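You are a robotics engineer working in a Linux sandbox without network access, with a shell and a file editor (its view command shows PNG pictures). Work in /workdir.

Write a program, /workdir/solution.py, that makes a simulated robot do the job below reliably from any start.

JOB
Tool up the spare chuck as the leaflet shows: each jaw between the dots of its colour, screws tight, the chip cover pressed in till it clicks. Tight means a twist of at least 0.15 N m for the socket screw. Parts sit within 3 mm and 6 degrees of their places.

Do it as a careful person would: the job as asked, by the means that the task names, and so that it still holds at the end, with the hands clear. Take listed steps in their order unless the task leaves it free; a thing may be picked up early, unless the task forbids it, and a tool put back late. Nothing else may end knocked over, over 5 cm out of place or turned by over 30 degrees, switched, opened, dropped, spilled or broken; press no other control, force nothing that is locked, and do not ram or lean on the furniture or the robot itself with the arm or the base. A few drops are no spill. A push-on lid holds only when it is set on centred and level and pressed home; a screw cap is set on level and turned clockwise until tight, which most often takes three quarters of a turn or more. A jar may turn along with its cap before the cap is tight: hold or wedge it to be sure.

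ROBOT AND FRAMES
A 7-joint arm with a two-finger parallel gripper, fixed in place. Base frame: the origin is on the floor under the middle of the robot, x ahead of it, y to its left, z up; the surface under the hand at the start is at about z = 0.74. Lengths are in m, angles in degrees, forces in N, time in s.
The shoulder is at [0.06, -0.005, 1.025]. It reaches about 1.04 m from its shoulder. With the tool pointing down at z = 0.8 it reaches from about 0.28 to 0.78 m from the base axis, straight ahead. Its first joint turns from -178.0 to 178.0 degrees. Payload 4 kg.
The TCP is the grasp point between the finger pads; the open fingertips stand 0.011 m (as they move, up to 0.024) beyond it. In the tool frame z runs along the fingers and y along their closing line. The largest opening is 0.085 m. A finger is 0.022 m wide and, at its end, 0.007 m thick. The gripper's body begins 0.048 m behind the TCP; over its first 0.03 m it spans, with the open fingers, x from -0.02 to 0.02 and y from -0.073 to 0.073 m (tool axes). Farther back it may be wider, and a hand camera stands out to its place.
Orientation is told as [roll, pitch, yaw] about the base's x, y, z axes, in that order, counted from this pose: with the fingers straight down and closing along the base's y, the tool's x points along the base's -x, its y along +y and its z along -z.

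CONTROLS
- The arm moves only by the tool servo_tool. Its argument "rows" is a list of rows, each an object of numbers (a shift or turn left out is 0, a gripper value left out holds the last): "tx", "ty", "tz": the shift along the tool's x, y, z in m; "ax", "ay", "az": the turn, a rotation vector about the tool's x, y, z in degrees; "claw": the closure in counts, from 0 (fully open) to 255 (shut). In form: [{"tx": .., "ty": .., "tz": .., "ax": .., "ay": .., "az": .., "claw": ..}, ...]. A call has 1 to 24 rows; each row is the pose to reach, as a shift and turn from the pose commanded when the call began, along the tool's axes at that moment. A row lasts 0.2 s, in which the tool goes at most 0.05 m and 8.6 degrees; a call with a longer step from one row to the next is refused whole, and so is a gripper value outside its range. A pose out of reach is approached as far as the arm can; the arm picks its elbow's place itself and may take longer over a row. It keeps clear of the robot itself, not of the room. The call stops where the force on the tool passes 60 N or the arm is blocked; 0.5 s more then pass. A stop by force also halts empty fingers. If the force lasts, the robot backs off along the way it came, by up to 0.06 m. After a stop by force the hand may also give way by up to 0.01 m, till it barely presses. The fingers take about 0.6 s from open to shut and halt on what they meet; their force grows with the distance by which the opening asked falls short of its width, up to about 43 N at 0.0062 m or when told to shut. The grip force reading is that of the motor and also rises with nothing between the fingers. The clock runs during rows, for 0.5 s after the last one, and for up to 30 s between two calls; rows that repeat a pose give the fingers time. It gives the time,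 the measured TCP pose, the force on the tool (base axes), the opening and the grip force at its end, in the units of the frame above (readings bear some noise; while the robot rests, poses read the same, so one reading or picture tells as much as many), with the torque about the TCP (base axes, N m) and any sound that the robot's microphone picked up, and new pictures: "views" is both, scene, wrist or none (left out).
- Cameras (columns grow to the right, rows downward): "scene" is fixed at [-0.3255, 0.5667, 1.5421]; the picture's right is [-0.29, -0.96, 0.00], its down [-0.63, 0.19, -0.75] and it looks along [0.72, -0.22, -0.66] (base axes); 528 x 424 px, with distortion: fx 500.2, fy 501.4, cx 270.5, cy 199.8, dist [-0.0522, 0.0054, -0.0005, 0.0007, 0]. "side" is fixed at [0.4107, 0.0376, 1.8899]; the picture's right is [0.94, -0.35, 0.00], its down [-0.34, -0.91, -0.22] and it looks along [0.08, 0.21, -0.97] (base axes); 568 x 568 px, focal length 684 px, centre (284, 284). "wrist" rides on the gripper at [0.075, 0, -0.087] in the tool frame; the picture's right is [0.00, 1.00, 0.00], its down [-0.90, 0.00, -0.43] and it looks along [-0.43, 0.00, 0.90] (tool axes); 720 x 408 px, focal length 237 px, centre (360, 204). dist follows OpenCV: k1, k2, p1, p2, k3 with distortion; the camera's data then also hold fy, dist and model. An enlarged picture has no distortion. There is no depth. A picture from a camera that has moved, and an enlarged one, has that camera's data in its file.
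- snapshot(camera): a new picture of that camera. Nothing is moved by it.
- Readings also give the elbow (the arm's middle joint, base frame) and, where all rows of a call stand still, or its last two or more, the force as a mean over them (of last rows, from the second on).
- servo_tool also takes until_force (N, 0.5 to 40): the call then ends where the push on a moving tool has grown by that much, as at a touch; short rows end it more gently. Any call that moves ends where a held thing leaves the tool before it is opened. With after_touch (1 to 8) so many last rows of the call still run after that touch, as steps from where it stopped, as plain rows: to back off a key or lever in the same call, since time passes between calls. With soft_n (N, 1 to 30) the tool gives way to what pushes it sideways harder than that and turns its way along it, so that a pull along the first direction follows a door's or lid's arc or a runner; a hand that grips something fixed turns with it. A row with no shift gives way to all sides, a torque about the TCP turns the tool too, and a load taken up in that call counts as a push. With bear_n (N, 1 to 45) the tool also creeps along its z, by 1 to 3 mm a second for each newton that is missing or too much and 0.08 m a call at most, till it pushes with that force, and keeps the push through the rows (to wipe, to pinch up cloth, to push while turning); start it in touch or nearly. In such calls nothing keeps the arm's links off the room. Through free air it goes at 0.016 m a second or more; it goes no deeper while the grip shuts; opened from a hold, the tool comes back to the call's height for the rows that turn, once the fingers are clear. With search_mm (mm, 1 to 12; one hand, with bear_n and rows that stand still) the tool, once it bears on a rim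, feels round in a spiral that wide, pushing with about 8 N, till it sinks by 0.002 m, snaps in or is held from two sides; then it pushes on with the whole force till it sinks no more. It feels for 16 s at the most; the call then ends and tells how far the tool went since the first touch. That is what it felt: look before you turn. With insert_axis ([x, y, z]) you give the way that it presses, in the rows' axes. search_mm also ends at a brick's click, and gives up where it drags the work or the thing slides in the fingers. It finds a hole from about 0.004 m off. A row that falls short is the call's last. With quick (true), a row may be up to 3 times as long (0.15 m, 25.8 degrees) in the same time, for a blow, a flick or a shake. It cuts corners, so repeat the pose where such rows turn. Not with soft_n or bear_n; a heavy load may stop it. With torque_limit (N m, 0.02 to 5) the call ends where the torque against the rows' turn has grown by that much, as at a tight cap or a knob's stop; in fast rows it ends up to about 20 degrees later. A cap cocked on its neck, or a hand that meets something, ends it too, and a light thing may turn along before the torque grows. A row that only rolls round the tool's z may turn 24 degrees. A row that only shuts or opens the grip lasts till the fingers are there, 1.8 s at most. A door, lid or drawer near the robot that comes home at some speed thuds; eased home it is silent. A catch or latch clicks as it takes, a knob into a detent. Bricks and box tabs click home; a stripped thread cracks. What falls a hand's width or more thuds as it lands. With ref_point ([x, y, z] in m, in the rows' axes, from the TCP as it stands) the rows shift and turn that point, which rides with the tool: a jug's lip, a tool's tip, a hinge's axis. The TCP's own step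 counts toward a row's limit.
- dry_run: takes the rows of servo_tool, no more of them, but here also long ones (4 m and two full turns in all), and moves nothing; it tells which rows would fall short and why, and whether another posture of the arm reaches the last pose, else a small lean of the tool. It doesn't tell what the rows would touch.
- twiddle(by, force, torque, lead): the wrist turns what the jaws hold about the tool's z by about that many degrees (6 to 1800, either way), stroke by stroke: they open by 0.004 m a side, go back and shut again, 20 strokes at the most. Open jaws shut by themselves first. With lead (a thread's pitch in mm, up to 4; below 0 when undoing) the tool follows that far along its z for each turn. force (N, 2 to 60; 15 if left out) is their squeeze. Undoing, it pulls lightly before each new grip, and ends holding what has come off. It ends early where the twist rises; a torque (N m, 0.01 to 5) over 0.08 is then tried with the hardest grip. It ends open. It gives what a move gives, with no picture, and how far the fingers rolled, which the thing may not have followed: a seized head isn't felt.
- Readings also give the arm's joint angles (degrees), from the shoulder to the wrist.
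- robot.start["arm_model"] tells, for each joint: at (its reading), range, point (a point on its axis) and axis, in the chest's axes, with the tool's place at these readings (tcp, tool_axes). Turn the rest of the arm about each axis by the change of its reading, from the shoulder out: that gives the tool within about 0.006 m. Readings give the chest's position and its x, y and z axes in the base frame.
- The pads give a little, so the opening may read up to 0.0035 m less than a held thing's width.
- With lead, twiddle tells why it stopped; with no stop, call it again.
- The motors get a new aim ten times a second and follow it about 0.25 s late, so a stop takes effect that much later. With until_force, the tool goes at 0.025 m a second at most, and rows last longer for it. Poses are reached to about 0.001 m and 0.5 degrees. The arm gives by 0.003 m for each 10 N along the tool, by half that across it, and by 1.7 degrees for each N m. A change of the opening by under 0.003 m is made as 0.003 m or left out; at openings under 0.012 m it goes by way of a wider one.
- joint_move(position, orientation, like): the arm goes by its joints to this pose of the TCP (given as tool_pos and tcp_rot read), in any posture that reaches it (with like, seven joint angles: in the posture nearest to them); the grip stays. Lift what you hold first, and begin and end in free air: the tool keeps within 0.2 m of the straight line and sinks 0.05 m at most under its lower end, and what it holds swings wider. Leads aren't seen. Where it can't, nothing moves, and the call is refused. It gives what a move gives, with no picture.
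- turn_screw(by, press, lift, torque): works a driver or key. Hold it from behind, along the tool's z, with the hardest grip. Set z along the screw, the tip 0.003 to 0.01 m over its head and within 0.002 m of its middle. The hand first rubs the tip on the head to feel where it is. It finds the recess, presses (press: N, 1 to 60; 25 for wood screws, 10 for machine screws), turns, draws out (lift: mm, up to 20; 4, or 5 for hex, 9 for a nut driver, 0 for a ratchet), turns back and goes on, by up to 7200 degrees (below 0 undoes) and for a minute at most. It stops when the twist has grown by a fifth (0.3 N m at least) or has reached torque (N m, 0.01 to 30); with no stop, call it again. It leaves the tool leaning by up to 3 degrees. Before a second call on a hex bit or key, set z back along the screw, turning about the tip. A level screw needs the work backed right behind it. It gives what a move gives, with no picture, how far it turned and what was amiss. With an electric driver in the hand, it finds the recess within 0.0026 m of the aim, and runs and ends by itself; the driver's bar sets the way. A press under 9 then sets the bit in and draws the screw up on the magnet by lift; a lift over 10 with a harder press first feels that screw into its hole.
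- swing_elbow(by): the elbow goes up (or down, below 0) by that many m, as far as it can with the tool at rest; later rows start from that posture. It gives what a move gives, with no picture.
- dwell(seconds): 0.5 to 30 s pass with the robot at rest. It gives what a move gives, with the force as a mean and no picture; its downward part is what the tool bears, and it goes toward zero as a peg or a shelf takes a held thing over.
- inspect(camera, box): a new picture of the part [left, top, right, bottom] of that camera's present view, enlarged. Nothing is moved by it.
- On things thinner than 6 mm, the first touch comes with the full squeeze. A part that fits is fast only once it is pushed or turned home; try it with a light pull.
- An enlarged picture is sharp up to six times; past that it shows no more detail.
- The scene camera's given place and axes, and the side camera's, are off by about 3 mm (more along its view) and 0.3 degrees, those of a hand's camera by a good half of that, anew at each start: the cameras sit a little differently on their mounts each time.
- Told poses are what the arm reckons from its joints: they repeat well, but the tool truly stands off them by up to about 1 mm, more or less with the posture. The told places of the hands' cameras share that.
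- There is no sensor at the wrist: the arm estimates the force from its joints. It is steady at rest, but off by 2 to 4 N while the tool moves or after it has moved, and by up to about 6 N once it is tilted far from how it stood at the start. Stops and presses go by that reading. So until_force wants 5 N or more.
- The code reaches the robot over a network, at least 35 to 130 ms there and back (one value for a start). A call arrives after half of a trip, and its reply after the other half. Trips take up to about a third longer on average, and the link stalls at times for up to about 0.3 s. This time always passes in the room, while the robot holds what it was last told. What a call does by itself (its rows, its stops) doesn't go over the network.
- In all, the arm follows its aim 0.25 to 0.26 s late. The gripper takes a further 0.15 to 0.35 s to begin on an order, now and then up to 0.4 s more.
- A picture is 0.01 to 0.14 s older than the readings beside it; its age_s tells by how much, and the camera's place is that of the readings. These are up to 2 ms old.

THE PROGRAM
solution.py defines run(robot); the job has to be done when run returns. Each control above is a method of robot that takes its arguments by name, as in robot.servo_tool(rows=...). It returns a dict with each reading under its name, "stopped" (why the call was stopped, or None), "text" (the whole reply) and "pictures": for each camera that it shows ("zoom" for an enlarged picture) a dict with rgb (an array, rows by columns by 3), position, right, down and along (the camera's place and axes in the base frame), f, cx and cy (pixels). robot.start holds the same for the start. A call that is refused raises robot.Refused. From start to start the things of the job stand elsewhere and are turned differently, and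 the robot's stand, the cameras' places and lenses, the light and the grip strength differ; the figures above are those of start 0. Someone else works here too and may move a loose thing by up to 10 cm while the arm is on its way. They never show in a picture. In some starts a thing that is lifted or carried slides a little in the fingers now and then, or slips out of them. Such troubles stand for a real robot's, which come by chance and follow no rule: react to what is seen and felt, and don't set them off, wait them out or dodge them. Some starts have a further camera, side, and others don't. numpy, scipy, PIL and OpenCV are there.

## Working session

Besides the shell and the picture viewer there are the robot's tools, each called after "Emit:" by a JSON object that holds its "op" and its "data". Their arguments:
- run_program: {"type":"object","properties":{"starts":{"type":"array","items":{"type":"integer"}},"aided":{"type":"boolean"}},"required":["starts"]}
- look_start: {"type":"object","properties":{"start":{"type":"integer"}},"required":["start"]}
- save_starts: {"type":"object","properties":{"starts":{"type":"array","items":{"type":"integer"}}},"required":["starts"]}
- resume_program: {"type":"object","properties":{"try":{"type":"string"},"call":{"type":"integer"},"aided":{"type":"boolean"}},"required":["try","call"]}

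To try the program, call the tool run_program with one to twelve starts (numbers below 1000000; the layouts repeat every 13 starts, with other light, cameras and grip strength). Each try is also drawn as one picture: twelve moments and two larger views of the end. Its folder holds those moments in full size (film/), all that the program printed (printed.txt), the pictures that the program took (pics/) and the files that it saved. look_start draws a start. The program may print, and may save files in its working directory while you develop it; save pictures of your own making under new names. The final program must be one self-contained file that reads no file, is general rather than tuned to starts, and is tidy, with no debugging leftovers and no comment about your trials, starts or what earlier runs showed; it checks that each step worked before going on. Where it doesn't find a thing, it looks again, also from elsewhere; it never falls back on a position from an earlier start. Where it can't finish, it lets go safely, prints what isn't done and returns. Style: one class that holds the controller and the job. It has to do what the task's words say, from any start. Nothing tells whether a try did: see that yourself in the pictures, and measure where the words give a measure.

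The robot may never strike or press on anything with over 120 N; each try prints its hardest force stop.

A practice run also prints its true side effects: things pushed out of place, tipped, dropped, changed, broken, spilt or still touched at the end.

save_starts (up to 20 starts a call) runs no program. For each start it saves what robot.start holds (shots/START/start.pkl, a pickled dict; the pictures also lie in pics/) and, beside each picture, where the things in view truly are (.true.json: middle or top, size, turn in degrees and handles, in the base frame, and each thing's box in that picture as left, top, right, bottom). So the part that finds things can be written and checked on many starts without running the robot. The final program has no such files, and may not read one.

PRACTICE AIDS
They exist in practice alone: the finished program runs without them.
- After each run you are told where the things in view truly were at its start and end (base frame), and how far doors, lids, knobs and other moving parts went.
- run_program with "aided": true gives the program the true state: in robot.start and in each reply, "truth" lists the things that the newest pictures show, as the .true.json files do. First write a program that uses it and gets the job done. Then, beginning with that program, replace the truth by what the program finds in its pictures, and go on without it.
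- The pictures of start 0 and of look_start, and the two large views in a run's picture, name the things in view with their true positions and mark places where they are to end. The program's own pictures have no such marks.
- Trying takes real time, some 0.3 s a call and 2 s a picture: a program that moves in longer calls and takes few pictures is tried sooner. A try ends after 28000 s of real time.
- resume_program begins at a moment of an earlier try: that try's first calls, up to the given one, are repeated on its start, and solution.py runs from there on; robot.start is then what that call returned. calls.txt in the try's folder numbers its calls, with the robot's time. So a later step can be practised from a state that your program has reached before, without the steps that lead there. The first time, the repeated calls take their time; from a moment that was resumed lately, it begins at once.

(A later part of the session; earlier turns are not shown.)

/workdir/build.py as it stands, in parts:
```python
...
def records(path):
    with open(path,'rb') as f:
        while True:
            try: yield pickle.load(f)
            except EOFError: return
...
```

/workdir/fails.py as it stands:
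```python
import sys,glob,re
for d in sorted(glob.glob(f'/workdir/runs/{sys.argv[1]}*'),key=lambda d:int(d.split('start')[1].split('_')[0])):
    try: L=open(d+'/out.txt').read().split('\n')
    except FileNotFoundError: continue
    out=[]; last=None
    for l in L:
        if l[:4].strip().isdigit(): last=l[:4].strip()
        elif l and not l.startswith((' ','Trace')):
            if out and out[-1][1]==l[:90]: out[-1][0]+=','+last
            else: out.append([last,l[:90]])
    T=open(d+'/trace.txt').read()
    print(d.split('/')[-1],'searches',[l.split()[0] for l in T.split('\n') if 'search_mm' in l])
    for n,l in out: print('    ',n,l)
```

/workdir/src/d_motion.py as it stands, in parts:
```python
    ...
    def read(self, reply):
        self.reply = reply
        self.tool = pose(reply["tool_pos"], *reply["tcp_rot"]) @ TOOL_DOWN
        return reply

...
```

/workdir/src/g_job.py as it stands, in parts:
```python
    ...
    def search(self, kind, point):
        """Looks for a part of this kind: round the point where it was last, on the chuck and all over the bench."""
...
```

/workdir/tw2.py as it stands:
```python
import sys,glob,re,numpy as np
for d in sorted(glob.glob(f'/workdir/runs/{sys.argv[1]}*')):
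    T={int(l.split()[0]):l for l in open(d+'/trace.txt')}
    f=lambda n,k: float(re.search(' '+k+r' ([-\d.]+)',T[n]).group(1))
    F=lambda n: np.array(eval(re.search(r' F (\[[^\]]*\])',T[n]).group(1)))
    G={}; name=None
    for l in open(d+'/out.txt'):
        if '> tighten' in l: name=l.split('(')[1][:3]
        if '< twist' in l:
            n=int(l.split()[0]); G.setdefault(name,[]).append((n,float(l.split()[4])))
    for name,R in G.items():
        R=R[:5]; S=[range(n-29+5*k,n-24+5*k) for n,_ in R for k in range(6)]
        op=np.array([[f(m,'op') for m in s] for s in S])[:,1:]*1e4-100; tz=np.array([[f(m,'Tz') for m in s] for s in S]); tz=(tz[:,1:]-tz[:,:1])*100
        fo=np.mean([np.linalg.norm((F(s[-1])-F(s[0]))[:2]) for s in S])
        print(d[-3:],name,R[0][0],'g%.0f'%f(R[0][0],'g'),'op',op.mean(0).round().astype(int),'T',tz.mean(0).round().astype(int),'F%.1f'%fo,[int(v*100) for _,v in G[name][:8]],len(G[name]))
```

Emit:
{"op": "run_program", "data": {"starts": [400,401,402,403,404,405,406,407,408,409,410,411]}}

```text
start 400: the program ran to its end; ended at 1128 s after 584 calls; force stops 0; side effects: none; picture: runs/028_start400/film.png
truly, at the start (base frame, m): jaw key middle [0.558, 0.025, 0.748], turned 45.0 degrees; top jaw middle [0.516, 0.245, 0.758], turned 48.0 degrees; stop post middle [0.716, -0.104, 0.765], turned 92.0 degrees; jaw key middle [0.319, 0.289, 0.748], turned 149.0 degrees; top jaw middle [0.405, 0.314, 0.758], turned -147.0 degrees; stop post middle [0.664, 0.104, 0.765], turned -94.0 degrees; jaw key middle [0.526, 0.352, 0.748], turned -163.0 degrees; top jaw middle [0.423, 0.571, 0.758], turned -35.0 degrees; stop post middle [0.601, 0.009, 0.765], turned -133.0 degrees; socket screw middle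 [0.526, 0.122, 0.745], turned -178.0 degrees; socket screw middle [0.743, -0.035, 0.762], turned -45.0 degrees; socket screw middle [0.779, -0.072, 0.762], turned -45.0 degrees; chip cover middle [0.511, 0.408, 0.755], turned -52.0 degrees
truly, at the end (base frame, m): jaw key middle [0.605, 0.229, 0.821], turned -15.0 degrees; top jaw middle [0.681, 0.256, 0.838], turned 45.0 degrees; stop post middle [0.701, 0.204, 0.823], turned 121.0 degrees; jaw key middle [0.672, 0.247, 0.821], turned 45.0 degrees; top jaw middle [0.592, 0.233, 0.838], turned 165.0 degrees; stop post middle [0.601, 0.177, 0.823], turned -80.0 degrees; jaw key middle [0.654, 0.18, 0.821], turned 105.0 degrees; top jaw middle [0.657, 0.168, 0.838], turned -75.0 degrees; stop post middle [0.628, 0.277, 0.823], turned -103.0 degrees; socket screw middle [0.58, 0.236, 0.829], turned 16.0 degrees; socket screw middle [0.69, 0.266, 0.829], turned -106.0 degrees; socket screw middle [0.661, 0.155, 0.829], turned -120.0 degrees; chip cover middle [0.644, 0.219, 0.817], turned -80.0 degrees; t-handle hex key middle [0.835, 0.181, 0.803], turned -16.0 degrees; hex key holder middle [0.835, 0.181, 0.76], turned -16.0 degrees; chuck parts holder middle [0.764, -0.014, 0.75], turned -45.0 degrees
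jaw key (blue): it slipped out of the fingers
jaw key (blue): it slipped out of the fingers
The chuck is tooled up.
END 584 1127.4

start 401: the program ran to its end; ended at 1137 s after 644 calls; force stops 0; side effects: none; picture: runs/028_start401/film.png
truly, at the start (base frame, m): jaw key middle [0.424, 0.304, 0.748], turned 61.0 degrees; top jaw middle [0.419, 0.423, 0.758], turned 62.0 degrees; stop post middle [0.543, 0.476, 0.765], turned 150.0 degrees; jaw key middle [0.594, 0.453, 0.748], turned -68.0 degrees; top jaw middle [0.369, 0.496, 0.758], turned -146.0 degrees; stop post middle [0.557, 0.459, 0.748], turned 170.0 degrees; jaw key middle [0.33, 0.291, 0.748], turned 51.0 degrees; top jaw middle [0.26, 0.49, 0.758], turned 70.0 degrees; stop post middle [0.404, 0.235, 0.765], turned -172.0 degrees; socket screw middle [0.46, 0.14, 0.745], turned 127.0 degrees; socket screw middle [0.621, 0.082, 0.762], turned -46.0 degrees; socket screw middle [0.657, 0.045, 0.762], turned -46.0 degrees; chip cover middle [0.519, 0.562, 0.755], turned -53.0 degrees
truly, at the end (base frame, m): jaw key middle [0.499, 0.335, 0.821], turned -15.0 degrees; top jaw middle [0.575, 0.363, 0.838], turned 45.0 degrees; stop post middle [0.522, 0.383, 0.823], turned 149.0 degrees; jaw key middle [0.566, 0.353, 0.821], turned -135.0 degrees; top jaw middle [0.486, 0.339, 0.838], turned 165.0 degrees; stop post middle [0.495, 0.283, 0.823], turned -122.0 degrees; jaw key middle [0.548, 0.287, 0.821], turned 105.0 degrees; top jaw middle [0.551, 0.274, 0.838], turned -75.0 degrees; stop post middle [0.595, 0.31, 0.823], turned -172.0 degrees; socket screw middle [0.474, 0.342, 0.829], turned 48.0 degrees; socket screw middle [0.584, 0.372, 0.829], turned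 -112.0 degrees; socket screw middle [0.555, 0.261, 0.829], turned -92.0 degrees; chip cover middle [0.537, 0.325, 0.817], turned -84.0 degrees; t-handle hex key middle [0.736, 0.252, 0.803], turned -66.0 degrees; hex key holder middle [0.736, 0.252, 0.76], turned -66.0 degrees; leaflet middle [0.779, 0.511, 0.873], turned -46.0 degrees
solution.py:1125: UserWarning: Gimbal lock detected. Setting third angle to zero since it is not possible to uniquely determine all angles.
  return self.grip(plan)
solution.py:1283: UserWarning: Gimbal lock detected. Setting third angle to zero since it is not possible to uniquely determine all angles.
  self.set_down(place)
jaw (yellow): it is no longer where it was
The chuck is tooled up.
END 644 1137.0

start 402: the program ran to its end; ended at 1047 s after 535 calls; force stops 0; side effects: none; picture: runs/028_start402/film.png
truly, at the start (base frame, m): jaw key middle [0.287, 0.375, 0.748], turned -135.0 degrees; top jaw middle [0.396, 0.212, 0.758], turned 74.0 degrees; stop post middle [0.501, -0.022, 0.765], turned 61.0 degrees; jaw key middle [0.509, 0.035, 0.748], turned -75.0 degrees; top jaw middle [0.56, 0.351, 0.758], turned 77.0 degrees; stop post middle [0.729, 0.038, 0.765], turned 61.0 degrees; jaw key middle [0.26, 0.229, 0.748], turned -89.0 degrees; top jaw middle [0.351, 0.296, 0.758], turned -95.0 degrees; stop post middle [0.863, -0.164, 0.765], turned 42.0 degrees; socket screw middle [0.75, 0.083, 0.745], turned 43.0 degrees; socket screw middle [0.697, -0.099, 0.762], turned -46.0 degrees; socket screw middle [0.733, -0.136, 0.762], turned -46.0 degrees; chip cover middle [0.526, 0.274, 0.755], turned -48.0 degrees
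truly, at the end (base frame, m): jaw key middle [0.619, 0.145, 0.821], turned 105.0 degrees; top jaw middle [0.646, 0.221, 0.838], turned 45.0 degrees; stop post middle [0.666, 0.168, 0.823], turned 71.0 degrees; jaw key middle [0.637, 0.212, 0.821], turned -135.0 degrees; top jaw middle [0.557, 0.197, 0.838], turned 165.0 degrees; stop post middle [0.593, 0.242, 0.823], turned 74.0 degrees; jaw key middle [0.57, 0.194, 0.821], turned 165.0 degrees; top jaw middle [0.622, 0.133, 0.838], turned -75.0 degrees; stop post middle [0.566, 0.141, 0.823], turned 73.0 degrees; socket screw middle [0.544, 0.201, 0.829], turned 41.0 degrees; socket screw middle [0.625, 0.12, 0.829], turned -144.0 degrees; socket screw middle [0.655, 0.23, 0.829], turned 171.0 degrees; chip cover middle [0.608, 0.184, 0.817], turned -48.0 degrees; t-handle hex key middle [0.864, 0.04, 0.803], turned -34.0 degrees; hex key holder middle [0.864, 0.04, 0.76], turned -34.0 degrees; leaflet middle [0.795, 0.435, 0.873], turned -48.0 degrees
jaw key (blue): it slipped out of the fingers
stop post (yellow): it slipped out of the fingers
The chuck is tooled up.
END 535 1047.0

start 403: the program ran to its end; ended at 1678 s after 951 calls; force stops 0; side effects: none; picture: runs/028_start403/film.png
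truly, at the start (base frame, m): jaw key middle [0.259, 0.334, 0.748], turned 35.0 degrees; top jaw middle [0.32, 0.439, 0.758], turned 67.0 degrees; stop post middle [0.772, 0.071, 0.765], turned -73.0 degrees; jaw key middle [0.532, 0.49, 0.748], turned 172.0 degrees; top jaw middle [0.337, 0.628, 0.758], turned 34.0 degrees; stop post middle [0.51, 0.042, 0.765], turned 150.0 degrees; jaw key middle [0.319, 0.309, 0.748], turned 139.0 degrees; top jaw middle [0.288, 0.73, 0.758], turned 172.0 degrees; stop post middle [0.622, -0.013, 0.765], turned -53.0 degrees; socket screw middle [0.395, 0.216, 0.745], turned 88.0 degrees; socket screw middle [0.484, 0.232, 0.745], turned -83.0 degrees; socket screw middle [0.626, 0.057, 0.762], turned -45.0 degrees; chip cover middle [0.443, 0.562, 0.755], turned -66.0 degrees
truly, at the end (base frame, m): jaw key middle [0.53, 0.389, 0.821], turned -135.0 degrees; top jaw middle [0.54, 0.398, 0.838], turned 45.0 degrees; stop post middle [0.772, 0.071, 0.765], turned -73.0 degrees; jaw key middle [0.464, 0.371, 0.821], turned 165.0 degrees; top jaw middle [0.451, 0.374, 0.838], turned 165.0 degrees; stop post middle [0.51, 0.042, 0.765], turned 150.0 degrees; jaw key middle [0.512, 0.322, 0.821], turned 105.0 degrees; top jaw middle [0.516, 0.309, 0.838], turned -74.0 degrees; stop post middle [0.622, -0.013, 0.765], turned -53.0 degrees; socket screw middle [0.519, 0.297, 0.829], turned 160.0 degrees; socket screw middle [0.381, 0.389, 0.756], turned -105.0 degrees; socket screw middle [0.549, 0.407, 0.829], turned -134.0 degrees; chip cover middle [0.502, 0.361, 0.817], turned -81.0 degrees; t-handle hex key middle [0.698, 0.268, 0.803], turned -26.0 degrees; leaflet middle [0.631, 0.598, 0.873], turned -42.0 degrees;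 hex key holder middle [0.698, 0.268, 0.76], turned -26.0 degrees
screw (blue): it does not sit in its place
screw (blue): it does not sit in its place
screw (blue): it cannot be taken as it lies
screw (blue): it cannot be taken as it lies
screw (blue): it cannot be taken as it lies
screw (blue): it cannot be taken as it lies
screw (blue): it cannot be taken as it lies
screw (blue): it cannot be taken as it lies
screw (blue): it cannot be taken as it lies
Not done: screw (blue), stop post (yellow), stop post (red), stop post (blue)
END 951 1677.5

start 404: the program ran to its end; ended at 1110 s after 591 calls; force stops 0; side effects: none; picture: runs/028_start404/film.png
truly, at the start (base frame, m): jaw key middle [0.322, -0.184, 0.748], turned 43.0 degrees; top jaw middle [0.525, -0.038, 0.758], turned -11.0 degrees; stop post middle [0.603, -0.196, 0.765], turned -23.0 degrees; jaw key middle [0.534, 0.192, 0.748], turned -49.0 degrees; top jaw middle [0.441, -0.055, 0.758], turned -13.0 degrees; stop post middle [0.336, -0.51, 0.765], turned -102.0 degrees; jaw key middle [0.724, -0.001, 0.748], turned -108.0 degrees; top jaw middle [0.587, 0.063, 0.758], turned 83.0 degrees; stop post middle [0.311, -0.303, 0.765], turned -164.0 degrees; socket screw middle [0.464, -0.384, 0.745], turned 74.0 degrees; socket screw middle [0.414, -0.527, 0.762], turned -94.0 degrees; socket screw middle [0.41, -0.579, 0.762], turned -94.0 degrees; chip cover middle [0.607, -0.116, 0.755], turned -99.0 degrees; t-handle hex key middle [0.598, -0.421, 0.803], turned -82.0 degrees
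truly, at the end (base frame, m): jaw key middle [0.49, -0.215, 0.821], turned -60.0 degrees; top jaw middle [0.563, -0.25, 0.838], turned 0.0 degrees; stop post middle [0.45, -0.25, 0.823], turned -39.0 degrees; jaw key middle [0.55, -0.25, 0.821], turned -180.0 degrees; top jaw middle [0.483, -0.204, 0.838], turned 120.0 degrees; stop post middle [0.54, -0.198, 0.823], turned -57.0 degrees; jaw key middle [0.49, -0.285, 0.821], turned -120.0 degrees; top jaw middle [0.484, -0.296, 0.838], turned -119.0 degrees; stop post middle [0.54, -0.302, 0.823], turned -149.0 degrees; socket screw middle [0.477, -0.193, 0.829], turned -14.0 degrees; socket screw middle [0.576, -0.25, 0.829], turned 86.0 degrees; socket screw middle [0.477, -0.307, 0.829], turned -180.0 degrees; chip cover middle [0.51, -0.25, 0.817], turned -127.0 degrees; t-handle hex key middle [0.598, -0.421, 0.803], turned -82.0 degrees; hex key holder middle [0.598, -0.421, 0.76], turned -82.0 degrees; chuck parts holder middle [0.443, -0.529, 0.75], turned -94.0 degrees
The chuck is tooled up.
END 591 1109.6

start 405: the program ran to its end; ended at 900 s after 470 calls; force stops 0; side effects: none; picture: runs/028_start405/film.png
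truly, at the start (base frame, m): jaw key middle [0.405, 0.533, 0.748], turned 53.0 degrees; top jaw middle [0.211, 0.401, 0.758], turned 6.0 degrees; stop post middle [0.468, 0.422, 0.765], turned -68.0 degrees; jaw key middle [0.047, 0.63, 0.748], turned 41.0 degrees; top jaw middle [0.244, 0.568, 0.758], turned 64.0 degrees; stop post middle [0.261, 0.281, 0.765], turned 114.0 degrees; jaw key middle [0.388, 0.599, 0.748], turned -91.0 degrees; top jaw middle [0.171, 0.678, 0.758], turned -56.0 degrees; stop post middle [0.613, 0.18, 0.765], turned 59.0 degrees; socket screw middle [0.365, 0.265, 0.745], turned 126.0 degrees; socket screw middle [0.449, 0.127, 0.762], turned -46.0 degrees; socket screw middle [0.485, 0.09, 0.762], turned -46.0 degrees; chip cover middle [0.302, 0.656, 0.755], turned -39.0 degrees; t-handle hex key middle [0.555, 0.384, 0.803], turned -51.0 degrees; hex key holder middle [0.555, 0.384, 0.76], turned -51.0 degrees; chuck parts holder middle [0.47, 0.148, 0.75], turned -46.0 degrees
truly, at the end (base frame, m): jaw key middle [0.371, 0.393, 0.821], turned 105.0 degrees; top jaw middle [0.398, 0.469, 0.838], turned 46.0 degrees; stop post middle [0.318, 0.389, 0.823], turned -54.0 degrees; top jaw middle [0.309, 0.445, 0.838], turned 165.0 degrees; stop post middle [0.345, 0.489, 0.823], turned 114.0 degrees; jaw key middle [0.389, 0.46, 0.821], turned -134.0 degrees; top jaw middle [0.374, 0.38, 0.838], turned -75.0 degrees; stop post middle [0.419, 0.416, 0.823], turned 87.0 degrees; socket screw middle [0.378, 0.368, 0.829], turned 171.0 degrees; socket screw middle [0.297, 0.448, 0.829], turned -157.0 degrees; socket screw middle [0.407, 0.478, 0.829], turned -141.0 degrees; chip cover middle [0.361, 0.431, 0.817], turned -55.0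 degrees; t-handle hex key middle [0.555, 0.384, 0.803], turned -51.0 degrees; hex key holder middle [0.555, 0.384, 0.76], turned -51.0 degrees; leaflet middle [0.561, 0.652, 0.873], turned -45.0 degrees; chuck parts holder middle [0.47, 0.148, 0.75], turned -46.0 degrees
The chuck is tooled up.
END 470 899.9

start 406: the program ran to its end; ended at 1080 s after 583 calls; force stops 0; side effects: none; picture: runs/028_start406/film.png
truly, at the start (base frame, m): jaw key middle [0.506, 0.49, 0.748], turned 124.0 degrees; top jaw middle [0.282, 0.429, 0.758], turned 65.0 degrees; stop post middle [0.687, -0.012, 0.765], turned 11.0 degrees; jaw key middle [0.334, 0.458, 0.748], turned 116.0 degrees; top jaw middle [0.27, 0.502, 0.758], turned 39.0 degrees; stop post middle [0.578, 0.046, 0.765], turned -7.0 degrees; jaw key middle [0.323, 0.307, 0.748], turned -28.0 degrees; top jaw middle [0.199, 0.543, 0.758], turned -102.0 degrees; stop post middle [0.595, -0.033, 0.765], turned 122.0 degrees; socket screw middle [0.449, 0.189, 0.745], turned 82.0 degrees; socket screw middle [0.607, 0.112, 0.762], turned -51.0 degrees; socket screw middle [0.64, 0.071, 0.762], turned -51.0 degrees; chip cover middle [0.436, 0.528, 0.755], turned -46.0 degrees; t-handle hex key middle [0.73, 0.323, 0.803], turned -43.0 degrees; hex key holder middle [0.73, 0.323, 0.76], turned -43.0 degrees; chuck parts holder middle [0.63, 0.131, 0.75], turned -51.0 degrees
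truly, at the end (base frame, m): jaw key middle [0.463, 0.371, 0.821], turned 165.0 degrees; top jaw middle [0.54, 0.398, 0.838], turned 45.0 degrees; stop post middle [0.46, 0.318, 0.823], turned 56.0 degrees; jaw key middle [0.53, 0.389, 0.821], turned 45.0 degrees; top jaw middle [0.451, 0.374, 0.838], turned 165.0 degrees; stop post middle [0.487, 0.418, 0.823], turned 41.0 degrees; jaw key middle [0.513, 0.322, 0.821], turned -75.0 degrees; top jaw middle [0.516, 0.31, 0.838], turned -75.0 degrees; stop post middle [0.56, 0.345, 0.823], turned 166.0 degrees; socket screw middle [0.438, 0.378, 0.829], turned 77.0 degrees; socket screw middle [0.519, 0.297, 0.829], turned -150.0 degrees; socket screw middle [0.549, 0.407, 0.829], turned -175.0 degrees; chip cover middle [0.502, 0.361, 0.817], turned -61.0 degrees; t-handle hex key middle [0.73, 0.323, 0.803], turned -43.0 degrees; hex key holder middle [0.73, 0.323, 0.76], turned -43.0 degrees; leaflet middle [0.613, 0.646, 0.873], turned -62.0 degrees
jaw key (red): it is no longer where it was
The chuck is tooled up.
END 583 1080.0

start 407: the program ran to its end; ended at 967 s after 514 calls; force stops 0; side effects: none; picture: runs/028_start407/film.png
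truly, at the start (base frame, m): jaw key middle [0.333, 0.072, 0.748], turned -44.0 degrees; top jaw middle [0.456, -0.055, 0.758], turned -34.0 degrees; stop post middle [0.347, -0.147, 0.765], turned 144.0 degrees; jaw key middle [0.396, -0.046, 0.748], turned 6.0 degrees; top jaw middle [0.426, 0.032, 0.758], turned -1.0 degrees; stop post middle [0.351, -0.462, 0.765], turned 127.0 degrees; jaw key middle [0.561, 0.141, 0.748], turned 160.0 degrees; top jaw middle [0.616, 0.143, 0.758], turned 26.0 degrees; stop post middle [0.431, -0.566, 0.765], turned 37.0 degrees; socket screw middle [0.423, -0.35, 0.762], turned -92.0 degrees; socket screw middle [0.421, -0.402, 0.762], turned -92.0 degrees; socket screw middle [0.419, -0.454, 0.762], turned -92.0 degrees; chip cover middle [0.586, 0.029, 0.755], turned -43.0 degrees; t-handle hex key middle [0.606, -0.356, 0.803], turned -76.0 degrees
truly, at the end (base frame, m): jaw key middle [0.49, -0.165, 0.821], turned -60.0 degrees; top jaw middle [0.563, -0.2, 0.838], turned 0.0 degrees; stop post middle [0.54, -0.252, 0.823], turned 142.0 degrees; jaw key middle [0.55, -0.2, 0.821], turned 0.0 degrees; top jaw middle [0.484, -0.154, 0.838], turned 121.0 degrees; stop post middle [0.45, -0.2, 0.823], turned 158.0 degrees; jaw key middle [0.49, -0.235, 0.821], turned 60.0 degrees; top jaw middle [0.484, -0.246, 0.838], turned -120.0 degrees; stop post middle [0.54, -0.148, 0.823], turned 82.0 degrees; socket screw middle [0.576, -0.2, 0.829], turned 88.0 degrees; socket screw middle [0.477, -0.143, 0.829], turned 180.0 degrees; socket screw middle [0.477, -0.257, 0.829], turned -166.0 degrees; chip cover middle [0.51, -0.2, 0.817], turned -74.0 degrees; t-handle hex key middle [0.606, -0.356, 0.803], turned -76.0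 degrees; hex key holder middle [0.606, -0.356, 0.76], turned -76.0 degrees; leaflet middle [0.787, -0.256, 0.873], turned -95.0 degrees
The chuck is tooled up.
END 514 967.2

start 408: the program ran to its end; ended at 1244 s after 785 calls; force stops 0; side effects: none; picture: runs/028_start408/film.png
truly, at the start (base frame, m): jaw key middle [0.567, 0.568, 0.748], turned 2.0 degrees; top jaw middle [0.498, 0.47, 0.758], turned 47.0 degrees; stop post middle [0.491, 0.4, 0.765], turned -156.0 degrees; jaw key middle [0.576, 0.442, 0.748], turned 63.0 degrees; top jaw middle [0.358, 0.294, 0.758], turned -102.0 degrees; stop post middle [0.684, 0.334, 0.765], turned -52.0 degrees; jaw key middle [0.329, 0.369, 0.748], turned 137.0 degrees; top jaw middle [0.374, 0.623, 0.758], turned 83.0 degrees; stop post middle [0.7, 0.256, 0.765], turned -131.0 degrees; socket screw middle [0.59, 0.083, 0.745], turned 153.0 degrees; socket screw middle [0.696, 0.023, 0.762], turned -56.0 degrees; socket screw middle [0.725, -0.02, 0.762], turned -56.0 degrees; chip cover middle [0.39, 0.419, 0.755], turned 179.0 degrees; t-handle hex key middle [0.779, 0.197, 0.803], turned -72.0 degrees; hex key holder middle [0.779, 0.197, 0.76], turned -72.0 degrees
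truly, at the end (base frame, m): jaw key middle [0.534, 0.3, 0.821], turned -15.0 degrees; top jaw middle [0.61, 0.327, 0.838], turned 45.0 degrees; stop post middle [0.557, 0.348, 0.823], turned -170.0 degrees; jaw key middle [0.601, 0.318, 0.821], turned 45.0 degrees; top jaw middle [0.521, 0.304, 0.838], turned 165.0 degrees; stop post middle [0.53, 0.247, 0.823], turned -53.0 degrees; jaw key middle [0.583, 0.251, 0.821], turned 105.0 degrees; top jaw middle [0.587, 0.239, 0.838], turned -75.0 degrees; stop post middle [0.631, 0.274, 0.823], turned -131.0 degrees; socket screw middle [0.509, 0.307, 0.829], turned 33.0 degrees; socket screw middle [0.619, 0.336, 0.829], turned -133.0 degrees; socket screw middle [0.59, 0.226, 0.829], turned -131.0 degrees; chip cover middle [0.573, 0.29, 0.817], turned 148.0 degrees; t-handle hex key middle [0.779, 0.197, 0.803], turned -72.0 degrees; hex key holder middle [0.779, 0.197, 0.76], turned -72.0 degrees; leaflet middle [0.795, 0.532, 0.873], turned -47.0 degrees
The chuck is tooled up.
END 785 1244.5

start 409: the program ran to its end; ended at 1072 s after 535 calls; force stops 0; side effects: none; picture: runs/028_start409/film.png
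truly, at the start (base frame, m): jaw key middle [0.603, 0.22, 0.748], turned 135.0 degrees; top jaw middle [0.463, -0.041, 0.758], turned 30.0 degrees; stop post middle [0.603, -0.33, 0.748], turned 165.0 degrees; jaw key middle [0.326, 0.077, 0.748], turned -90.0 degrees; top jaw middle [0.398, 0.048, 0.758], turned -26.0 degrees; stop post middle [0.352, -0.499, 0.765], turned 70.0 degrees; jaw key middle [0.343, -0.211, 0.748], turned 87.0 degrees; top jaw middle [0.516, 0.142, 0.758], turned -128.0 degrees; stop post middle [0.607, -0.616, 0.765], turned -114.0 degrees; socket screw middle [0.419, -0.303, 0.745], turned 121.0 degrees; socket screw middle [0.425, -0.448, 0.762], turned -88.0 degrees; socket screw middle [0.426, -0.5, 0.762], turned -88.0 degrees; chip cover middle [0.555, -0.064, 0.755], turned -93.0 degrees; t-handle hex key middle [0.629, -0.454, 0.803], turned -93.0 degrees; chuck parts holder middle [0.454, -0.447, 0.75], turned -88.0 degrees; leaflet middle [0.785, -0.106, 0.873], turned -78.0 degrees
truly, at the end (base frame, m): top jaw middle [0.563, -0.2, 0.838], turned 0.0 degrees; stop post middle [0.45, -0.2, 0.823], turned 137.0 degrees; jaw key middle [0.49, -0.235, 0.821], turned -119.0 degrees; top jaw middle [0.483, -0.154, 0.838], turned 120.0 degrees; stop post middle [0.54, -0.252, 0.823], turned 98.0 degrees; jaw key middle [0.55, -0.2, 0.821], turned 0.0 degrees; top jaw middle [0.484, -0.246, 0.838], turned -119.0 degrees; stop post middle [0.54, -0.148, 0.823], turned -114.0 degrees; socket screw middle [0.477, -0.143, 0.829], turned -19.0 degrees; socket screw middle [0.576, -0.2, 0.829], turned -162.0 degrees; socket screw middle [0.477, -0.257, 0.829], turned 174.0 degrees; chip cover middle [0.51, -0.2, 0.817], turned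 -109.0 degrees; t-handle hex key middle [0.629, -0.454, 0.803], turned -93.0 degrees; leaflet middle [0.785, -0.106, 0.873], turned -78.0 degrees; hex key holder middle [0.629, -0.455, 0.76], turned -93.0 degrees; chuck parts holder middle [0.454, -0.447, 0.75], turned -88.0 degrees
solution.py:1125: UserWarning: Gimbal lock detected. Setting third angle to zero since it is not possible to uniquely determine all angles.
  return self.grip(plan)
solution.py:1283: UserWarning: Gimbal lock detected. Setting third angle to zero since it is not possible to uniquely determine all angles.
  self.set_down(place)
jaw key (red): it slipped out of the fingers
jaw (red): it slipped out of the fingers
The chuck is tooled up.
END 535 1071.9

start 410: the program ran to its end; ended at 1324 s after 798 calls; force stops 0; side effects: none; picture: runs/028_start410/film.png
truly, at the start (base frame, m): jaw key middle [0.32, 0.24, 0.748], turned -131.0 degrees; top jaw middle [0.624, 0.397, 0.758], turned 6.0 degrees; stop post middle [0.594, 0.006, 0.765], turned 166.0 degrees; jaw key middle [0.503, 0.493, 0.748], turned 86.0 degrees; top jaw middle [0.478, 0.342, 0.758], turned -149.0 degrees; stop post middle [0.873, 0.184, 0.765], turned 17.0 degrees; jaw key middle [0.408, 0.408, 0.748], turned -9.0 degrees; top jaw middle [0.39, 0.466, 0.758], turned 66.0 degrees; stop post middle [0.566, 0.067, 0.765], turned -120.0 degrees; socket screw middle [0.511, 0.066, 0.745], turned -121.0 degrees; socket screw middle [0.687, -0.091, 0.762], turned -40.0 degrees; socket screw middle [0.727, -0.124, 0.762], turned -40.0 degrees; chip cover middle [0.56, 0.439, 0.755], turned -22.0 degrees
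truly, at the end (base frame, m): jaw key middle [0.605, 0.229, 0.821], turned 165.0 degrees; top jaw middle [0.681, 0.257, 0.838], turned 45.0 degrees; stop post middle [0.701, 0.204, 0.823], turned -179.0 degrees; jaw key middle [0.672, 0.247, 0.821], turned 45.0 degrees; top jaw middle [0.593, 0.233, 0.838], turned 165.0 degrees; stop post middle [0.601, 0.177, 0.823], turned 32.0 degrees; jaw key middle [0.654, 0.18, 0.821], turned -75.0 degrees; top jaw middle [0.657, 0.168, 0.838], turned -75.0 degrees; stop post middle [0.628, 0.277, 0.823], turned -106.0 degrees; socket screw middle [0.58, 0.236, 0.829], turned 13.0 degrees; socket screw middle [0.69, 0.266, 0.829], turned -117.0 degrees; socket screw middle [0.661, 0.155, 0.829], turned -122.0 degrees; chip cover middle [0.644, 0.219, 0.817], turned -52.0 degrees; t-handle hex key middle [0.891, 0.058, 0.803], turned -53.0 degrees; leaflet middle [0.932, 0.334, 0.873], turned -44.0 degrees; hex key holder middle [0.891, 0.058, 0.76], turned -53.0 degrees
jaw key (yellow): it is no longer where it was
jaw key (blue): it is no longer where it was
Not done: screw (red) is in, but was not felt to be tight
END 798 1324.2

start 411: the program ran to its end; ended at 680 s after 383 calls; force stops 0; side effects: none; picture: runs/028_start411/film.png
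truly, at the start (base frame, m): jaw key middle [0.663, -0.09, 0.748], turned 62.0 degrees; top jaw middle [0.587, -0.005, 0.758], turned 27.0 degrees; stop post middle [0.483, -0.439, 0.765], turned -172.0 degrees; jaw key middle [0.731, -0.107, 0.748], turned 82.0 degrees; top jaw middle [0.667, 0.001, 0.758], turned -6.0 degrees; stop post middle [0.496, -0.533, 0.765], turned 114.0 degrees; jaw key middle [0.798, -0.145, 0.748], turned 124.0 degrees; top jaw middle [0.724, 0.085, 0.758], turned -157.0 degrees; stop post middle [0.526, -0.177, 0.765], turned 173.0 degrees; socket screw middle [0.513, -0.352, 0.745], turned 176.0 degrees; socket screw middle [0.572, -0.453, 0.762], turned -91.0 degrees; socket screw middle [0.572, -0.505, 0.762], turned -91.0 degrees; chip cover middle [0.624, 0.078, 0.755], turned -61.0 degrees
truly, at the end (base frame, m): jaw key middle [0.64, -0.235, 0.821], turned 60.0 degrees; top jaw middle [0.587, -0.005, 0.758], turned 27.0 degrees; stop post middle [0.483, -0.439, 0.765], turned -172.0 degrees; jaw key middle [0.755, -0.11, 0.75], turned 83.0 degrees; top jaw middle [0.667, 0.001, 0.758], turned -6.0 degrees; stop post middle [0.496, -0.533, 0.765], turned 114.0 degrees; jaw key middle [0.7, -0.2, 0.821], turned 0.0 degrees; top jaw middle [0.724, 0.085, 0.758], turned -157.0 degrees; stop post middle [0.526, -0.177, 0.765], turned 173.0 degrees; socket screw middle [0.513, -0.352, 0.745], turned 176.0 degrees; socket screw middle [0.572, -0.453, 0.762], turned -91.0 degrees; socket screw middle [0.572, -0.505, 0.762], turned -91.0 degrees; chip cover middle [0.66, -0.2, 0.817], turned -92.0 degrees; leaflet middle [0.984, -0.136, 0.873], turned -94.0 degrees; t-handle hex key middle [0.737, -0.359, 0.803], turned -122.0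 degrees; hex key holder middle [0.737, -0.359, 0.76], turned -122.0 degrees
jaw key (red): it slipped out of the fingers
jaw key (blue): it is no longer where it was
jaw key (blue): it is no longer where it was
jaw key (blue): it is no longer where it was
jaw key (blue): it is no longer where it was
jaw key (blue): it is no longer where it was
jaw key (blue): it is no longer where it was
jaw key (blue): it is no longer where it was
jaw key (blue): it is no longer where it was
jaw key (blue): it is no longer where it was
Not done: jaw key (blue), jaw (red), jaw (yellow), jaw (blue), screw (red), screw (yellow), screw (blue), stop post (yellow), stop post (red), stop po
END 383 680.4
```

```bash
cd /workdir
python3 fails.py 028; python3 tw2.py 028
```

```text
028_start400 searches ['165']
     101,135 jaw key (blue): it slipped out of the fingers
     583 The chuck is tooled up.
     583 END 584 1127.4
028_start401 searches []
     191 jaw (yellow): it is no longer where it was
     643 The chuck is tooled up.
     643 END 644 1137.0
028_start402 searches []
     103 jaw key (blue): it slipped out of the fingers
     450 stop post (yellow): it slipped out of the fingers
     534 The chuck is tooled up.
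     534 END 535 1047.0
028_start403 searches []
     649,756 screw (blue): it does not sit in its place
     793,819,845,871,897,923,950 screw (blue): it cannot be taken as it lies
     950 Not done: screw (blue), stop post (yellow), stop post (red), stop post (blue)
     950 END 951 1677.5
028_start404 searches ['69']
     590 The chuck is tooled up.
     590 END 591 1109.6
028_start405 searches ['93']
     469 The chuck is tooled up.
     469 END 470 899.9
028_start406 searches ['187']
     60 jaw key (red): it is no longer where it was
     582 The chuck is tooled up.
     582 END 583 1080.0
028_start407 searches ['162']
     513 The chuck is tooled up.
     513 END 514 967.2
028_start408 searches ['155']
     784 The chuck is tooled up.
     784 END 785 1244.5
028_start409 searches []
     63 jaw key (red): it slipped out of the fingers
     147 jaw (red): it slipped out of the fingers
     534 The chuck is tooled up.
     534 END 535 1071.9
028_start410 searches []
     80 jaw key (yellow): it is no longer where it was
     115 jaw key (blue): it is no longer where it was
     797 Not done: screw (red) is in, but was not felt to be tight
     797 END 798 1324.2
028_start411 searches []
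     63 jaw key (red): it slipped out of the fingers
     131,160,190,224,254,286,315,348,382 jaw key (blue): it is no longer where it was
     382 Not done: jaw key (blue), jaw (red), jaw (yellow), jaw (blue), screw (red), screw (yellow)
     382 END 383 680.4
400 red 296 g31 op [30 16 22 33] T [ 1 -5 26 18] F2.0 [26] 1
400 yel 370 g32 op [33 30 15 22] T [  6 -11  -6  26] F2.6 [25] 1
400 blu 459 g32 op [30 15 24 33] T [-8 -4 14  2] F2.1 [10, 18] 2
401 red 308 g34 op [33 24 20 27] T [ -1 -12  20   9] F1.9 [14, 25] 2
401 yel 413 g34 op [21 24 33 27] T [-9 29  8  6] F2.2 [29] 1
401 blu 488 g34 op [27 33 26 15] T [ 16   7 -11   5] F2.7 [14, 17, 17] 3
402 red 277 g44 op [27 32 25 15] T [28  8 -8 22] F1.7 [27] 1
402 yel 350 g44 op [15 27 32 25] T [25 20  9 -5] F1.8 [24] 1
402 blu 438 g44 op [21 31 30 20] T [ 32  17   0 -14] F2.5 [32] 1
403 red 260 g27 op [27 33 29 16] T [11 -2 -4 -2] F1.4 [13, 3, 17] 3
403 yel 397 g26 op [25 33 30 19] T [ 9  1 -8 -8] F1.9 [4, 14, 7, 6, 13, 16] 6
404 red 272 g30 op [33 21 21 32] T [  2 -21  21   6] F2.0 [20] 1
404 yel 345 g30 op [26 33 29 17] T [ 16   7  -4 -11] F1.7 [12, 19] 2
404 blu 449 g30 op [17 27 33 29] T [ 1 15  3 -5] F3.3 [17, 9, 17] 3
405 red 244 g37 op [20 28 32 22] T [34  7  2 -7] F0.9 [34] 1
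405 blu 317 g37 op [23 19 28 32] T [-10  23  13   6] F2.1 [23] 1
405 yel 391 g37 op [28 32 24 16] T [29 23 -1 18] F2.0 [28] 1
406 red 262 g32 op [32 23 17 28] T [  4 -11  15  15] F2.2 [14, 20] 2
406 yel 367 g33 op [17 23 32 28] T [-9 13  3 -8] F2.5 [12, 10, 17] 3
406 blu 504 g33 op [28 15 27 32] T [-2  4 26 10] F2.4 [26] 1
407 red 258 g33 op [29 19 22 33] T [ 1 -9 23 16] F3.3 [22] 1
407 yel 331 g33 op [33 29 19 23] T [  9   7 -12  21] F2.3 [20] 1
407 blu 404 g33 op [24 33 29 15] T [20  5 -7 -8] F2.6 [17, 21] 2
408 red 249 g28 op [27 33 28 15] T [15  5 -5  4] F2.0 [11, 16, 17] 3
408 yel 385 g26 op [29 33 25 16] T [14  2 -8 10] F2.8 [19, 12, 15, 17] 4
408 blu 553 g27 op [15 29 33 26] T [ 9 12  1 -4] F2.4 [18, 15, 7, 12, 10, 16] 6
409 red 288 g44 op [32 27 14 26] T [16  0 12 33] F1.9 [33] 1
409 yel 363 g45 op [20 27 32 22] T [ 32  20   6 -16] F1.2 [32] 1
409 blu 437 g44 op [20 20 30 30] T [-10  31  21   5] F1.0 [31] 1
410 red 277 g30 op [33 26 16 27] T [ 2 -9  6  8] F2.4 [13, 12, 10, 8, 8, 10] 6
410 yel 507 g30 op [33 27 19 25] T [10  0 -9 18] F2.7 [18, 18] 2
410 blu 629 g30 op [27 19 25 33] T [ -2 -11  15   3] F1.8 [18, 8, 15, 15] 4
```

```bash
cd /workdir && cat tq.py; cat > tt.py <<'E'
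import sys,glob,re,numpy as np
from build import records
rows=[]
for d in sorted(sum((glob.glob(f'/workdir/runs/{a}*') for a in sys.argv[1:]),[])):
    L=open(d+'/out.txt').read().split('\n')
    T={int(l.split()[0]):l for l in open(d+'/trace.txt')}
    V=[(e['n'],e['truth'],e['state']['steps']) for e in records(d+'/views.pkl')]
    if not V[-1][1]: continue
    out=[]; seen=set()
    for l in L:
        if '> tighten' in l and l.split('tighten ')[1] not in seen:
            name=l.split('tighten ')[1]; seen.add(name); n=int(l.split()[0])
            at=[s for s in V[-1][2] if s['name']==name.strip()][0]['at'][:2,3]
            Y=[(m,t['yaw'],t['centre'][2]) for m,tr,_ in V for t in tr if 'screw' in t['name'] and np.linalg.norm(np.array(t['centre'][:2])-at)<.004]
            a=[y for y in Y if y[0]<=n]; b=[y for y in Y if y[0]>n+10]
            q=[m for m in range(n,n+25) if "'rows': 24" in T[m] and 'quick' in T[m]]
            if not a or not b or not q: continue
            g=np.median([float(re.search(r' g ([\d.]+)',T[m]).group(1)) for m in q])
            out.append('%d (%.4f>%.4f)'%((a[-1][1]-b[-1][1])%360,a[-1][2],b[-1][2])); 
    if out: rows.append((g,d[-12:],out))
for r in sorted(rows): print('%.0f'%r[0],*r[1:])
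E
python3 tt.py 026 020
```

```text
import sys,re,numpy as np
np.set_printoptions(precision=2,suppress=True,linewidth=200)
L=[l for l in open(f'/workdir/runs/{sys.argv[1]}/trace.txt') if 'quick' in l]
S=[];cur=None
for l in L:
    rows=int(re.search(r"'rows': (\d+)",l).group(1)); op=float(re.search(r' op ([\d.]+)',l).group(1)); tz=float(re.search(r' Tz ([-\d.]+)',l).group(1))
    if rows>3: cur=[]; S.append(cur)
    if cur is not None: cur.append((op,tz))
for k,s in enumerate(S):
    s=np.array(s)
    if len(s)>5: print(k,' '.join('%d'%round(x*1e4-100) for x in s[:,0]),'|',' '.join('%3d'%round(x*100) for x in s[:,1]),'| mean %.2f'%s[1:,1].mean())
25 026_start305 ['127 (0.8360>0.8290)', '122 (0.8360>0.8290)', '115 (0.8360>0.8290)']
25 020_start201 ['117 (0.8360>0.8290)', '116 (0.8360>0.8290)', '117 (0.8360>0.8290)']
25 020_start207 ['115 (0.8360>0.8290)', '119 (0.8360>0.8290)', '120 (0.8360>0.8290)']
26 020_start211 ['118 (0.8360>0.8290)', '118 (0.8360>0.8290)', '118 (0.8360>0.8290)']
27 026_start309 ['123 (0.8360>0.8290)', '118 (0.8360>0.8290)', '118 (0.8360>0.8290)']
27 026_start311 ['114 (0.8360>0.8290)', '120 (0.8360>0.8290)', '127 (0.8360>0.8290)']
28 026_start307 ['121 (0.8360>0.8290)', '117 (0.8360>0.8290)', '122 (0.8360>0.8290)']
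28 026_start300 ['127 (0.8360>0.8290)', '125 (0.8360>0.8290)', '119 (0.8360>0.8290)']
31 020_start204 ['118 (0.8360>0.8290)', '119 (0.8360>0.8290)', '120 (0.8360>0.8290)']
31 020_start206 ['115 (0.8360>0.8290)', '118 (0.8360>0.8290)', '119 (0.8360>0.8290)']
31 026_start301 ['120 (0.8360>0.8290)', '121 (0.8360>0.8290)', '117 (0.8360>0.8290)']
32 026_start302 ['118 (0.8360>0.8290)', '118 (0.8360>0.8290)', '119 (0.8360>0.8290)']
32 026_start303 ['125 (0.8360>0.8290)', '119 (0.8360>0.8290)', '131 (0.8360>0.8290)']
32 026_start310 ['120 (0.8360>0.8290)', '119 (0.8360>0.8290)', '123 (0.8360>0.8290)']
33 020_start200 ['120 (0.8360>0.8290)', '119 (0.8360>0.8290)', '121 (0.8360>0.8290)']
33 026_start308 ['119 (0.8360>0.8290)', '119 (0.8360>0.8290)', '119 (0.8360>0.8290)']
35 020_start203 ['134 (0.8360>0.8290)', '128 (0.8360>0.8290)']
35 026_start306 ['123 (0.8360>0.8290)', '122 (0.8360>0.8290)', '123 (0.8360>0.8290)']
35 020_start208 ['116 (0.8360>0.8290)', '129 (0.8360>0.8290)', '121 (0.8360>0.8290)']
35 020_start210 ['120 (0.8360>0.8290)', '119 (0.8360>0.8290)', '122 (0.8360>0.8290)']
40 020_start205 ['125 (0.8360>0.8290)', '126 (0.8360>0.8290)', '104 (0.8360>0.8290)']
42 020_start209 ['124 (0.8360>0.8290)', '123 (0.8360>0.8290)', '123 (0.8360>0.8290)']
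42 026_start304 ['121 (0.8360>0.8290)', '129 (0.8360>0.8290)', '127 (0.8360>0.8290)']
43 020_start202 ['118 (0.8360>0.8290)', '127 (0.8360>0.8290)', '127 (0.8360>0.8290)']
```

```bash
cd /workdir && for f in c1 c2 c3; do echo "--- $f"; tail -n +10 $f.py | cut -c1-200; done; for r in 022 023 024 025; do echo == $r; grep TEST runs/${r}_*/out.txt | cut -c1-170 | head -24; done
```

```text
--- c1
def turned():
    r=R.snapshot(camera="wrist"); return [t["yaw"] for t in r["truth"] if "screw" in t["name"] and t["centre"][2]>.8]
print(turned())

for k in range(3):
    self.set_fingers(.019); rot(26,18); self.set_fingers(0); rot(-26,18)
for shut,lims in ((0,(.04,.07,.1,.13)),(1,(.15,.19,.22,.25,.28))):
  for lim in lims:
    out=[]
    for rep in range(7):
        self.set_fingers(.019); rot(6,18); rot(2,18)
        if shut: self.set_fingers(0)
        t0=self.reply["ft_torque"][2]
        r=rot(-18,3,torque_limit=lim)
        out.append("%s%.0f/%.2f"%("*" if r["stopped"] else "",ang(),r["ft_torque"][2]-t0))
    print(shut,lim," ".join(out))
print(turned())
--- c2
    print(e)
--- c3
grip = Record(axis=axis, hand=hand, angle=0, last=axis @ hand)
def yaw():
    job.robot.inspect(camera="wrist", box=[300, 200, 420, 268])
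    return [(t["yaw"], t["centre"][2]) for t in job.robot.truth if "screw" in t["name"] and norm(np.array(t["centre"][:2]) - axis[:2, 3]) < 0.01]
def test(n, limit, count):
    res = []
    for k in range(count):
        job.work_head(grip, "open", SWING, "shut")
        poses = [grip.axis @ pose(yaw=a) @ hand for a in np.linspace(SWING, -SWING, n + 1)[1:]]
        r = job.send(poses, None, grip.last, torque_limit=limit, **({"quick": True} if n < 7 else {}))
        grip.last, grip.angle = poses[-1], -SWING
        if r["stopped"]:
            grip.last, grip.angle = job.tool, turn_of(inv(grip.axis) @ job.tool @ inv(hand))[2]
        res.append("%d" % grip.angle if r["stopped"] else "-")
    job.work_head(grip, "open", 0)
    grip.last = job.tool
    job.work_head(grip, 0)
    job.say("TEST", n, limit, " ".join(res), yaw(), job.reply["joint angles"][2])
for n, limit in ((7, 0.2), (7, 0.25), (3, 0.2), (3, 0.25)):
    test(n, limit, 7)
for k in range(4):
    job.work_head(grip, *["open", SWING, "shut", -SWING] * 3)
    job.say("TEST run", yaw())
for dz in (0, 0.0015):
    grip.axis = shifted(axis, dz * UP)
    job.say("TEST dz", dz)
    for n, limit in product((7, 3), (0.2, 0.25, 0.3, 0.4)):
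        test(n, limit, 5)
== 022
== 023
 214  307.1  TEST 7 0.2 - - - - - - - [(-69.0, 0.835)] -64.3
 231  343.8  TEST 7 0.25 - - - - -20 - - [(-68.0, 0.834)] -78.8
 248  371.3  TEST 3 0.2 -18 - - - - - - [(-62.0, 0.832)] -31.9
 265  398.6  TEST 3 0.25 - - - - - - - [(-71.0, 0.831)] -6.1
 267  406.0  TEST run [(109.0, 0.83)]
 269  413.8  TEST run [(-71.0, 0.83)]
 271  421.7  TEST run [(179.0, 0.829)]
 273  429.9  TEST run [(179.0, 0.829)]
 273  429.9  TEST dz 0
 286  454.6  TEST 7 0.2 - - - -22 - [(177.0, 0.829)] -63.9
 299  479.4  TEST 7 0.25 - - - - - [(175.0, 0.829)] -75.2
 312  506.2  TEST 7 0.3 - - - - - [(174.0, 0.829)] -86.3
 325  532.2  TEST 7 0.4 - - - -25 - [(172.0, 0.829)] -92.8
 338  554.1  TEST 3 0.2 -26 - - - -24 [(172.0, 0.829)] -27.3
 351  574.5  TEST 3 0.25 - - - - - [(171.0, 0.829)] -0.6
 364  594.4  TEST 3 0.3 - - - - - [(171.0, 0.829)] 13.2
 377  614.0  TEST 3 0.4 - - - - - [(171.0, 0.829)] 19.3
 377  614.0  TEST dz 0.0015
 390  639.2  TEST 7 0.2 -25 - - - - [(170.0, 0.829)] -66.4
 403  664.9  TEST 7 0.25 - - - - - [(170.0, 0.829)] -76.4
 416  690.3  TEST 7 0.3 - - - - - [(169.0, 0.829)] -88.6
 429  714.8  TEST 7 0.4 - - - - - [(169.0, 0.829)] -91.7
 442  738.4  TEST 3 0.2 - - - - - [(169.0, 0.829)] -32.9
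 455  758.4  TEST 3 0.25 - - - - - [(169.0, 0.829)] -6.9
== 024
 212  382.9  TEST run 179.0
 234  396.8  TEST -7 -11 -13 -15 -9 -16 -10 -6 -4 4 -3 6 -1 -9 | 16 16 16 16 16 16 16 16 16 16 16 20 20 23 | [-143.0, -162.0, -168.0, -174.0, 180.0, 179.0]
 236  402.4  TEST after 178.0
 258  416.6  TEST -7 1 -5 -8 -2 0 -1 6 0 5 11 8 0 7 | 16 16 16 16 16 16 16 16 16 16 16 20 20 23 | [-143.0, -162.0, -169.0, -175.0, 180.0, 179.0]
 260  422.1  TEST after 178.0
 282  436.3  TEST -3 2 4 6 3 0 10 8 13 12 5 12 10 10 | 16 16 16 16 16 16 12 16 16 16 16 20 20 23 | [-142.0, -161.0, -168.0, -174.0, 180.0, 179.0]
 284  442.4  TEST after 178.0
 306  456.4  TEST -3 -7 -9 -19 -15 -22 -17 -6 0 3 9 14 17 12 | 16 16 16 16 16 16 16 16 16 16 16 20 20 23 | [-143.0, -162.0, -168.0, -175.0, 180.0, 179.0]
 308  462.5  TEST after 178.0
 330  476.6  TEST 3 5 2 0 0 -5 -10 -7 1 -1 0 13 4 4 | 16 16 16 16 16 16 16 16 16 16 16 20 20 23 | [-143.0, -162.0, -169.0, -175.0, 180.0, 179.0]
 332  482.5  TEST after 178.0
 354  496.6  TEST -13 -10 -8 -6 -6 -5 -2 2 5 19 16 19 21 16 | 16 16 16 16 16 16 16 12 16 16 16 20 20 23 | [-143.0, -162.0, -168.0, -175.0, 180.0, 179.0]
 356  503.1  TEST after 178.0
 378  517.4  TEST -12 -11 -5 -14 -3 -10 -6 -5 -3 -2 0 9 1 3 | 16 16 16 16 16 16 12 12 16 16 16 20 20 23 | [-142.0, -162.0, -168.0, -175.0, -180.0, 179.0]
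 380  524.3  TEST after 178.0
 402  539.4  TEST -11 -8 -8 -4 -3 1 -3 -2 8 14 18 27 15 16 | 16 16 16 16 16 16 16 12 16 16 16 20 20 23 | [-143.0, -162.0, -168.0, -175.0, 180.0, 179.0]
 404  545.3  TEST after 178.0
 426  559.7  TEST -7 -3 1 0 -4 -9 -4 -4 -4 5 9 14 17 20 | 16 16 16 16 16 16 12 16 16 16 16 20 23 23 | [-143.0, -162.0, -168.0, -174.0, -180.0, 179.0]
 428  565.6  TEST after 178.0
 450  579.8  TEST -15 -10 -12 -19 -14 -17 -12 -4 6 6 5 14 9 5 | 16 16 16 16 16 16 16 16 16 16 16 20 20 23 | [-143.0, -162.0, -169.0, -175.0, 180.0, 179.0]
 452  585.7  TEST after 178.0
 474  599.9  TEST -9 -4 -10 -8 -14 0 6 1 1 0 -2 5 -1 4 | 16 16 16 16 16 16 12 16 16 16 16 20 23 23 | [-143.0, -162.0, -168.0, -174.0, -180.0, 179.0]
 476  605.6  TEST after 178.0
 498  620.1  TEST -8 -3 -6 -8 -13 -7 -7 1 1 3 5 14 13 14 | 16 16 16 16 16 16 16 16 16 16 16 20 20 23 | [-143.0, -162.0, -168.0, -175.0, 180.0, 179.0]
== 025
```

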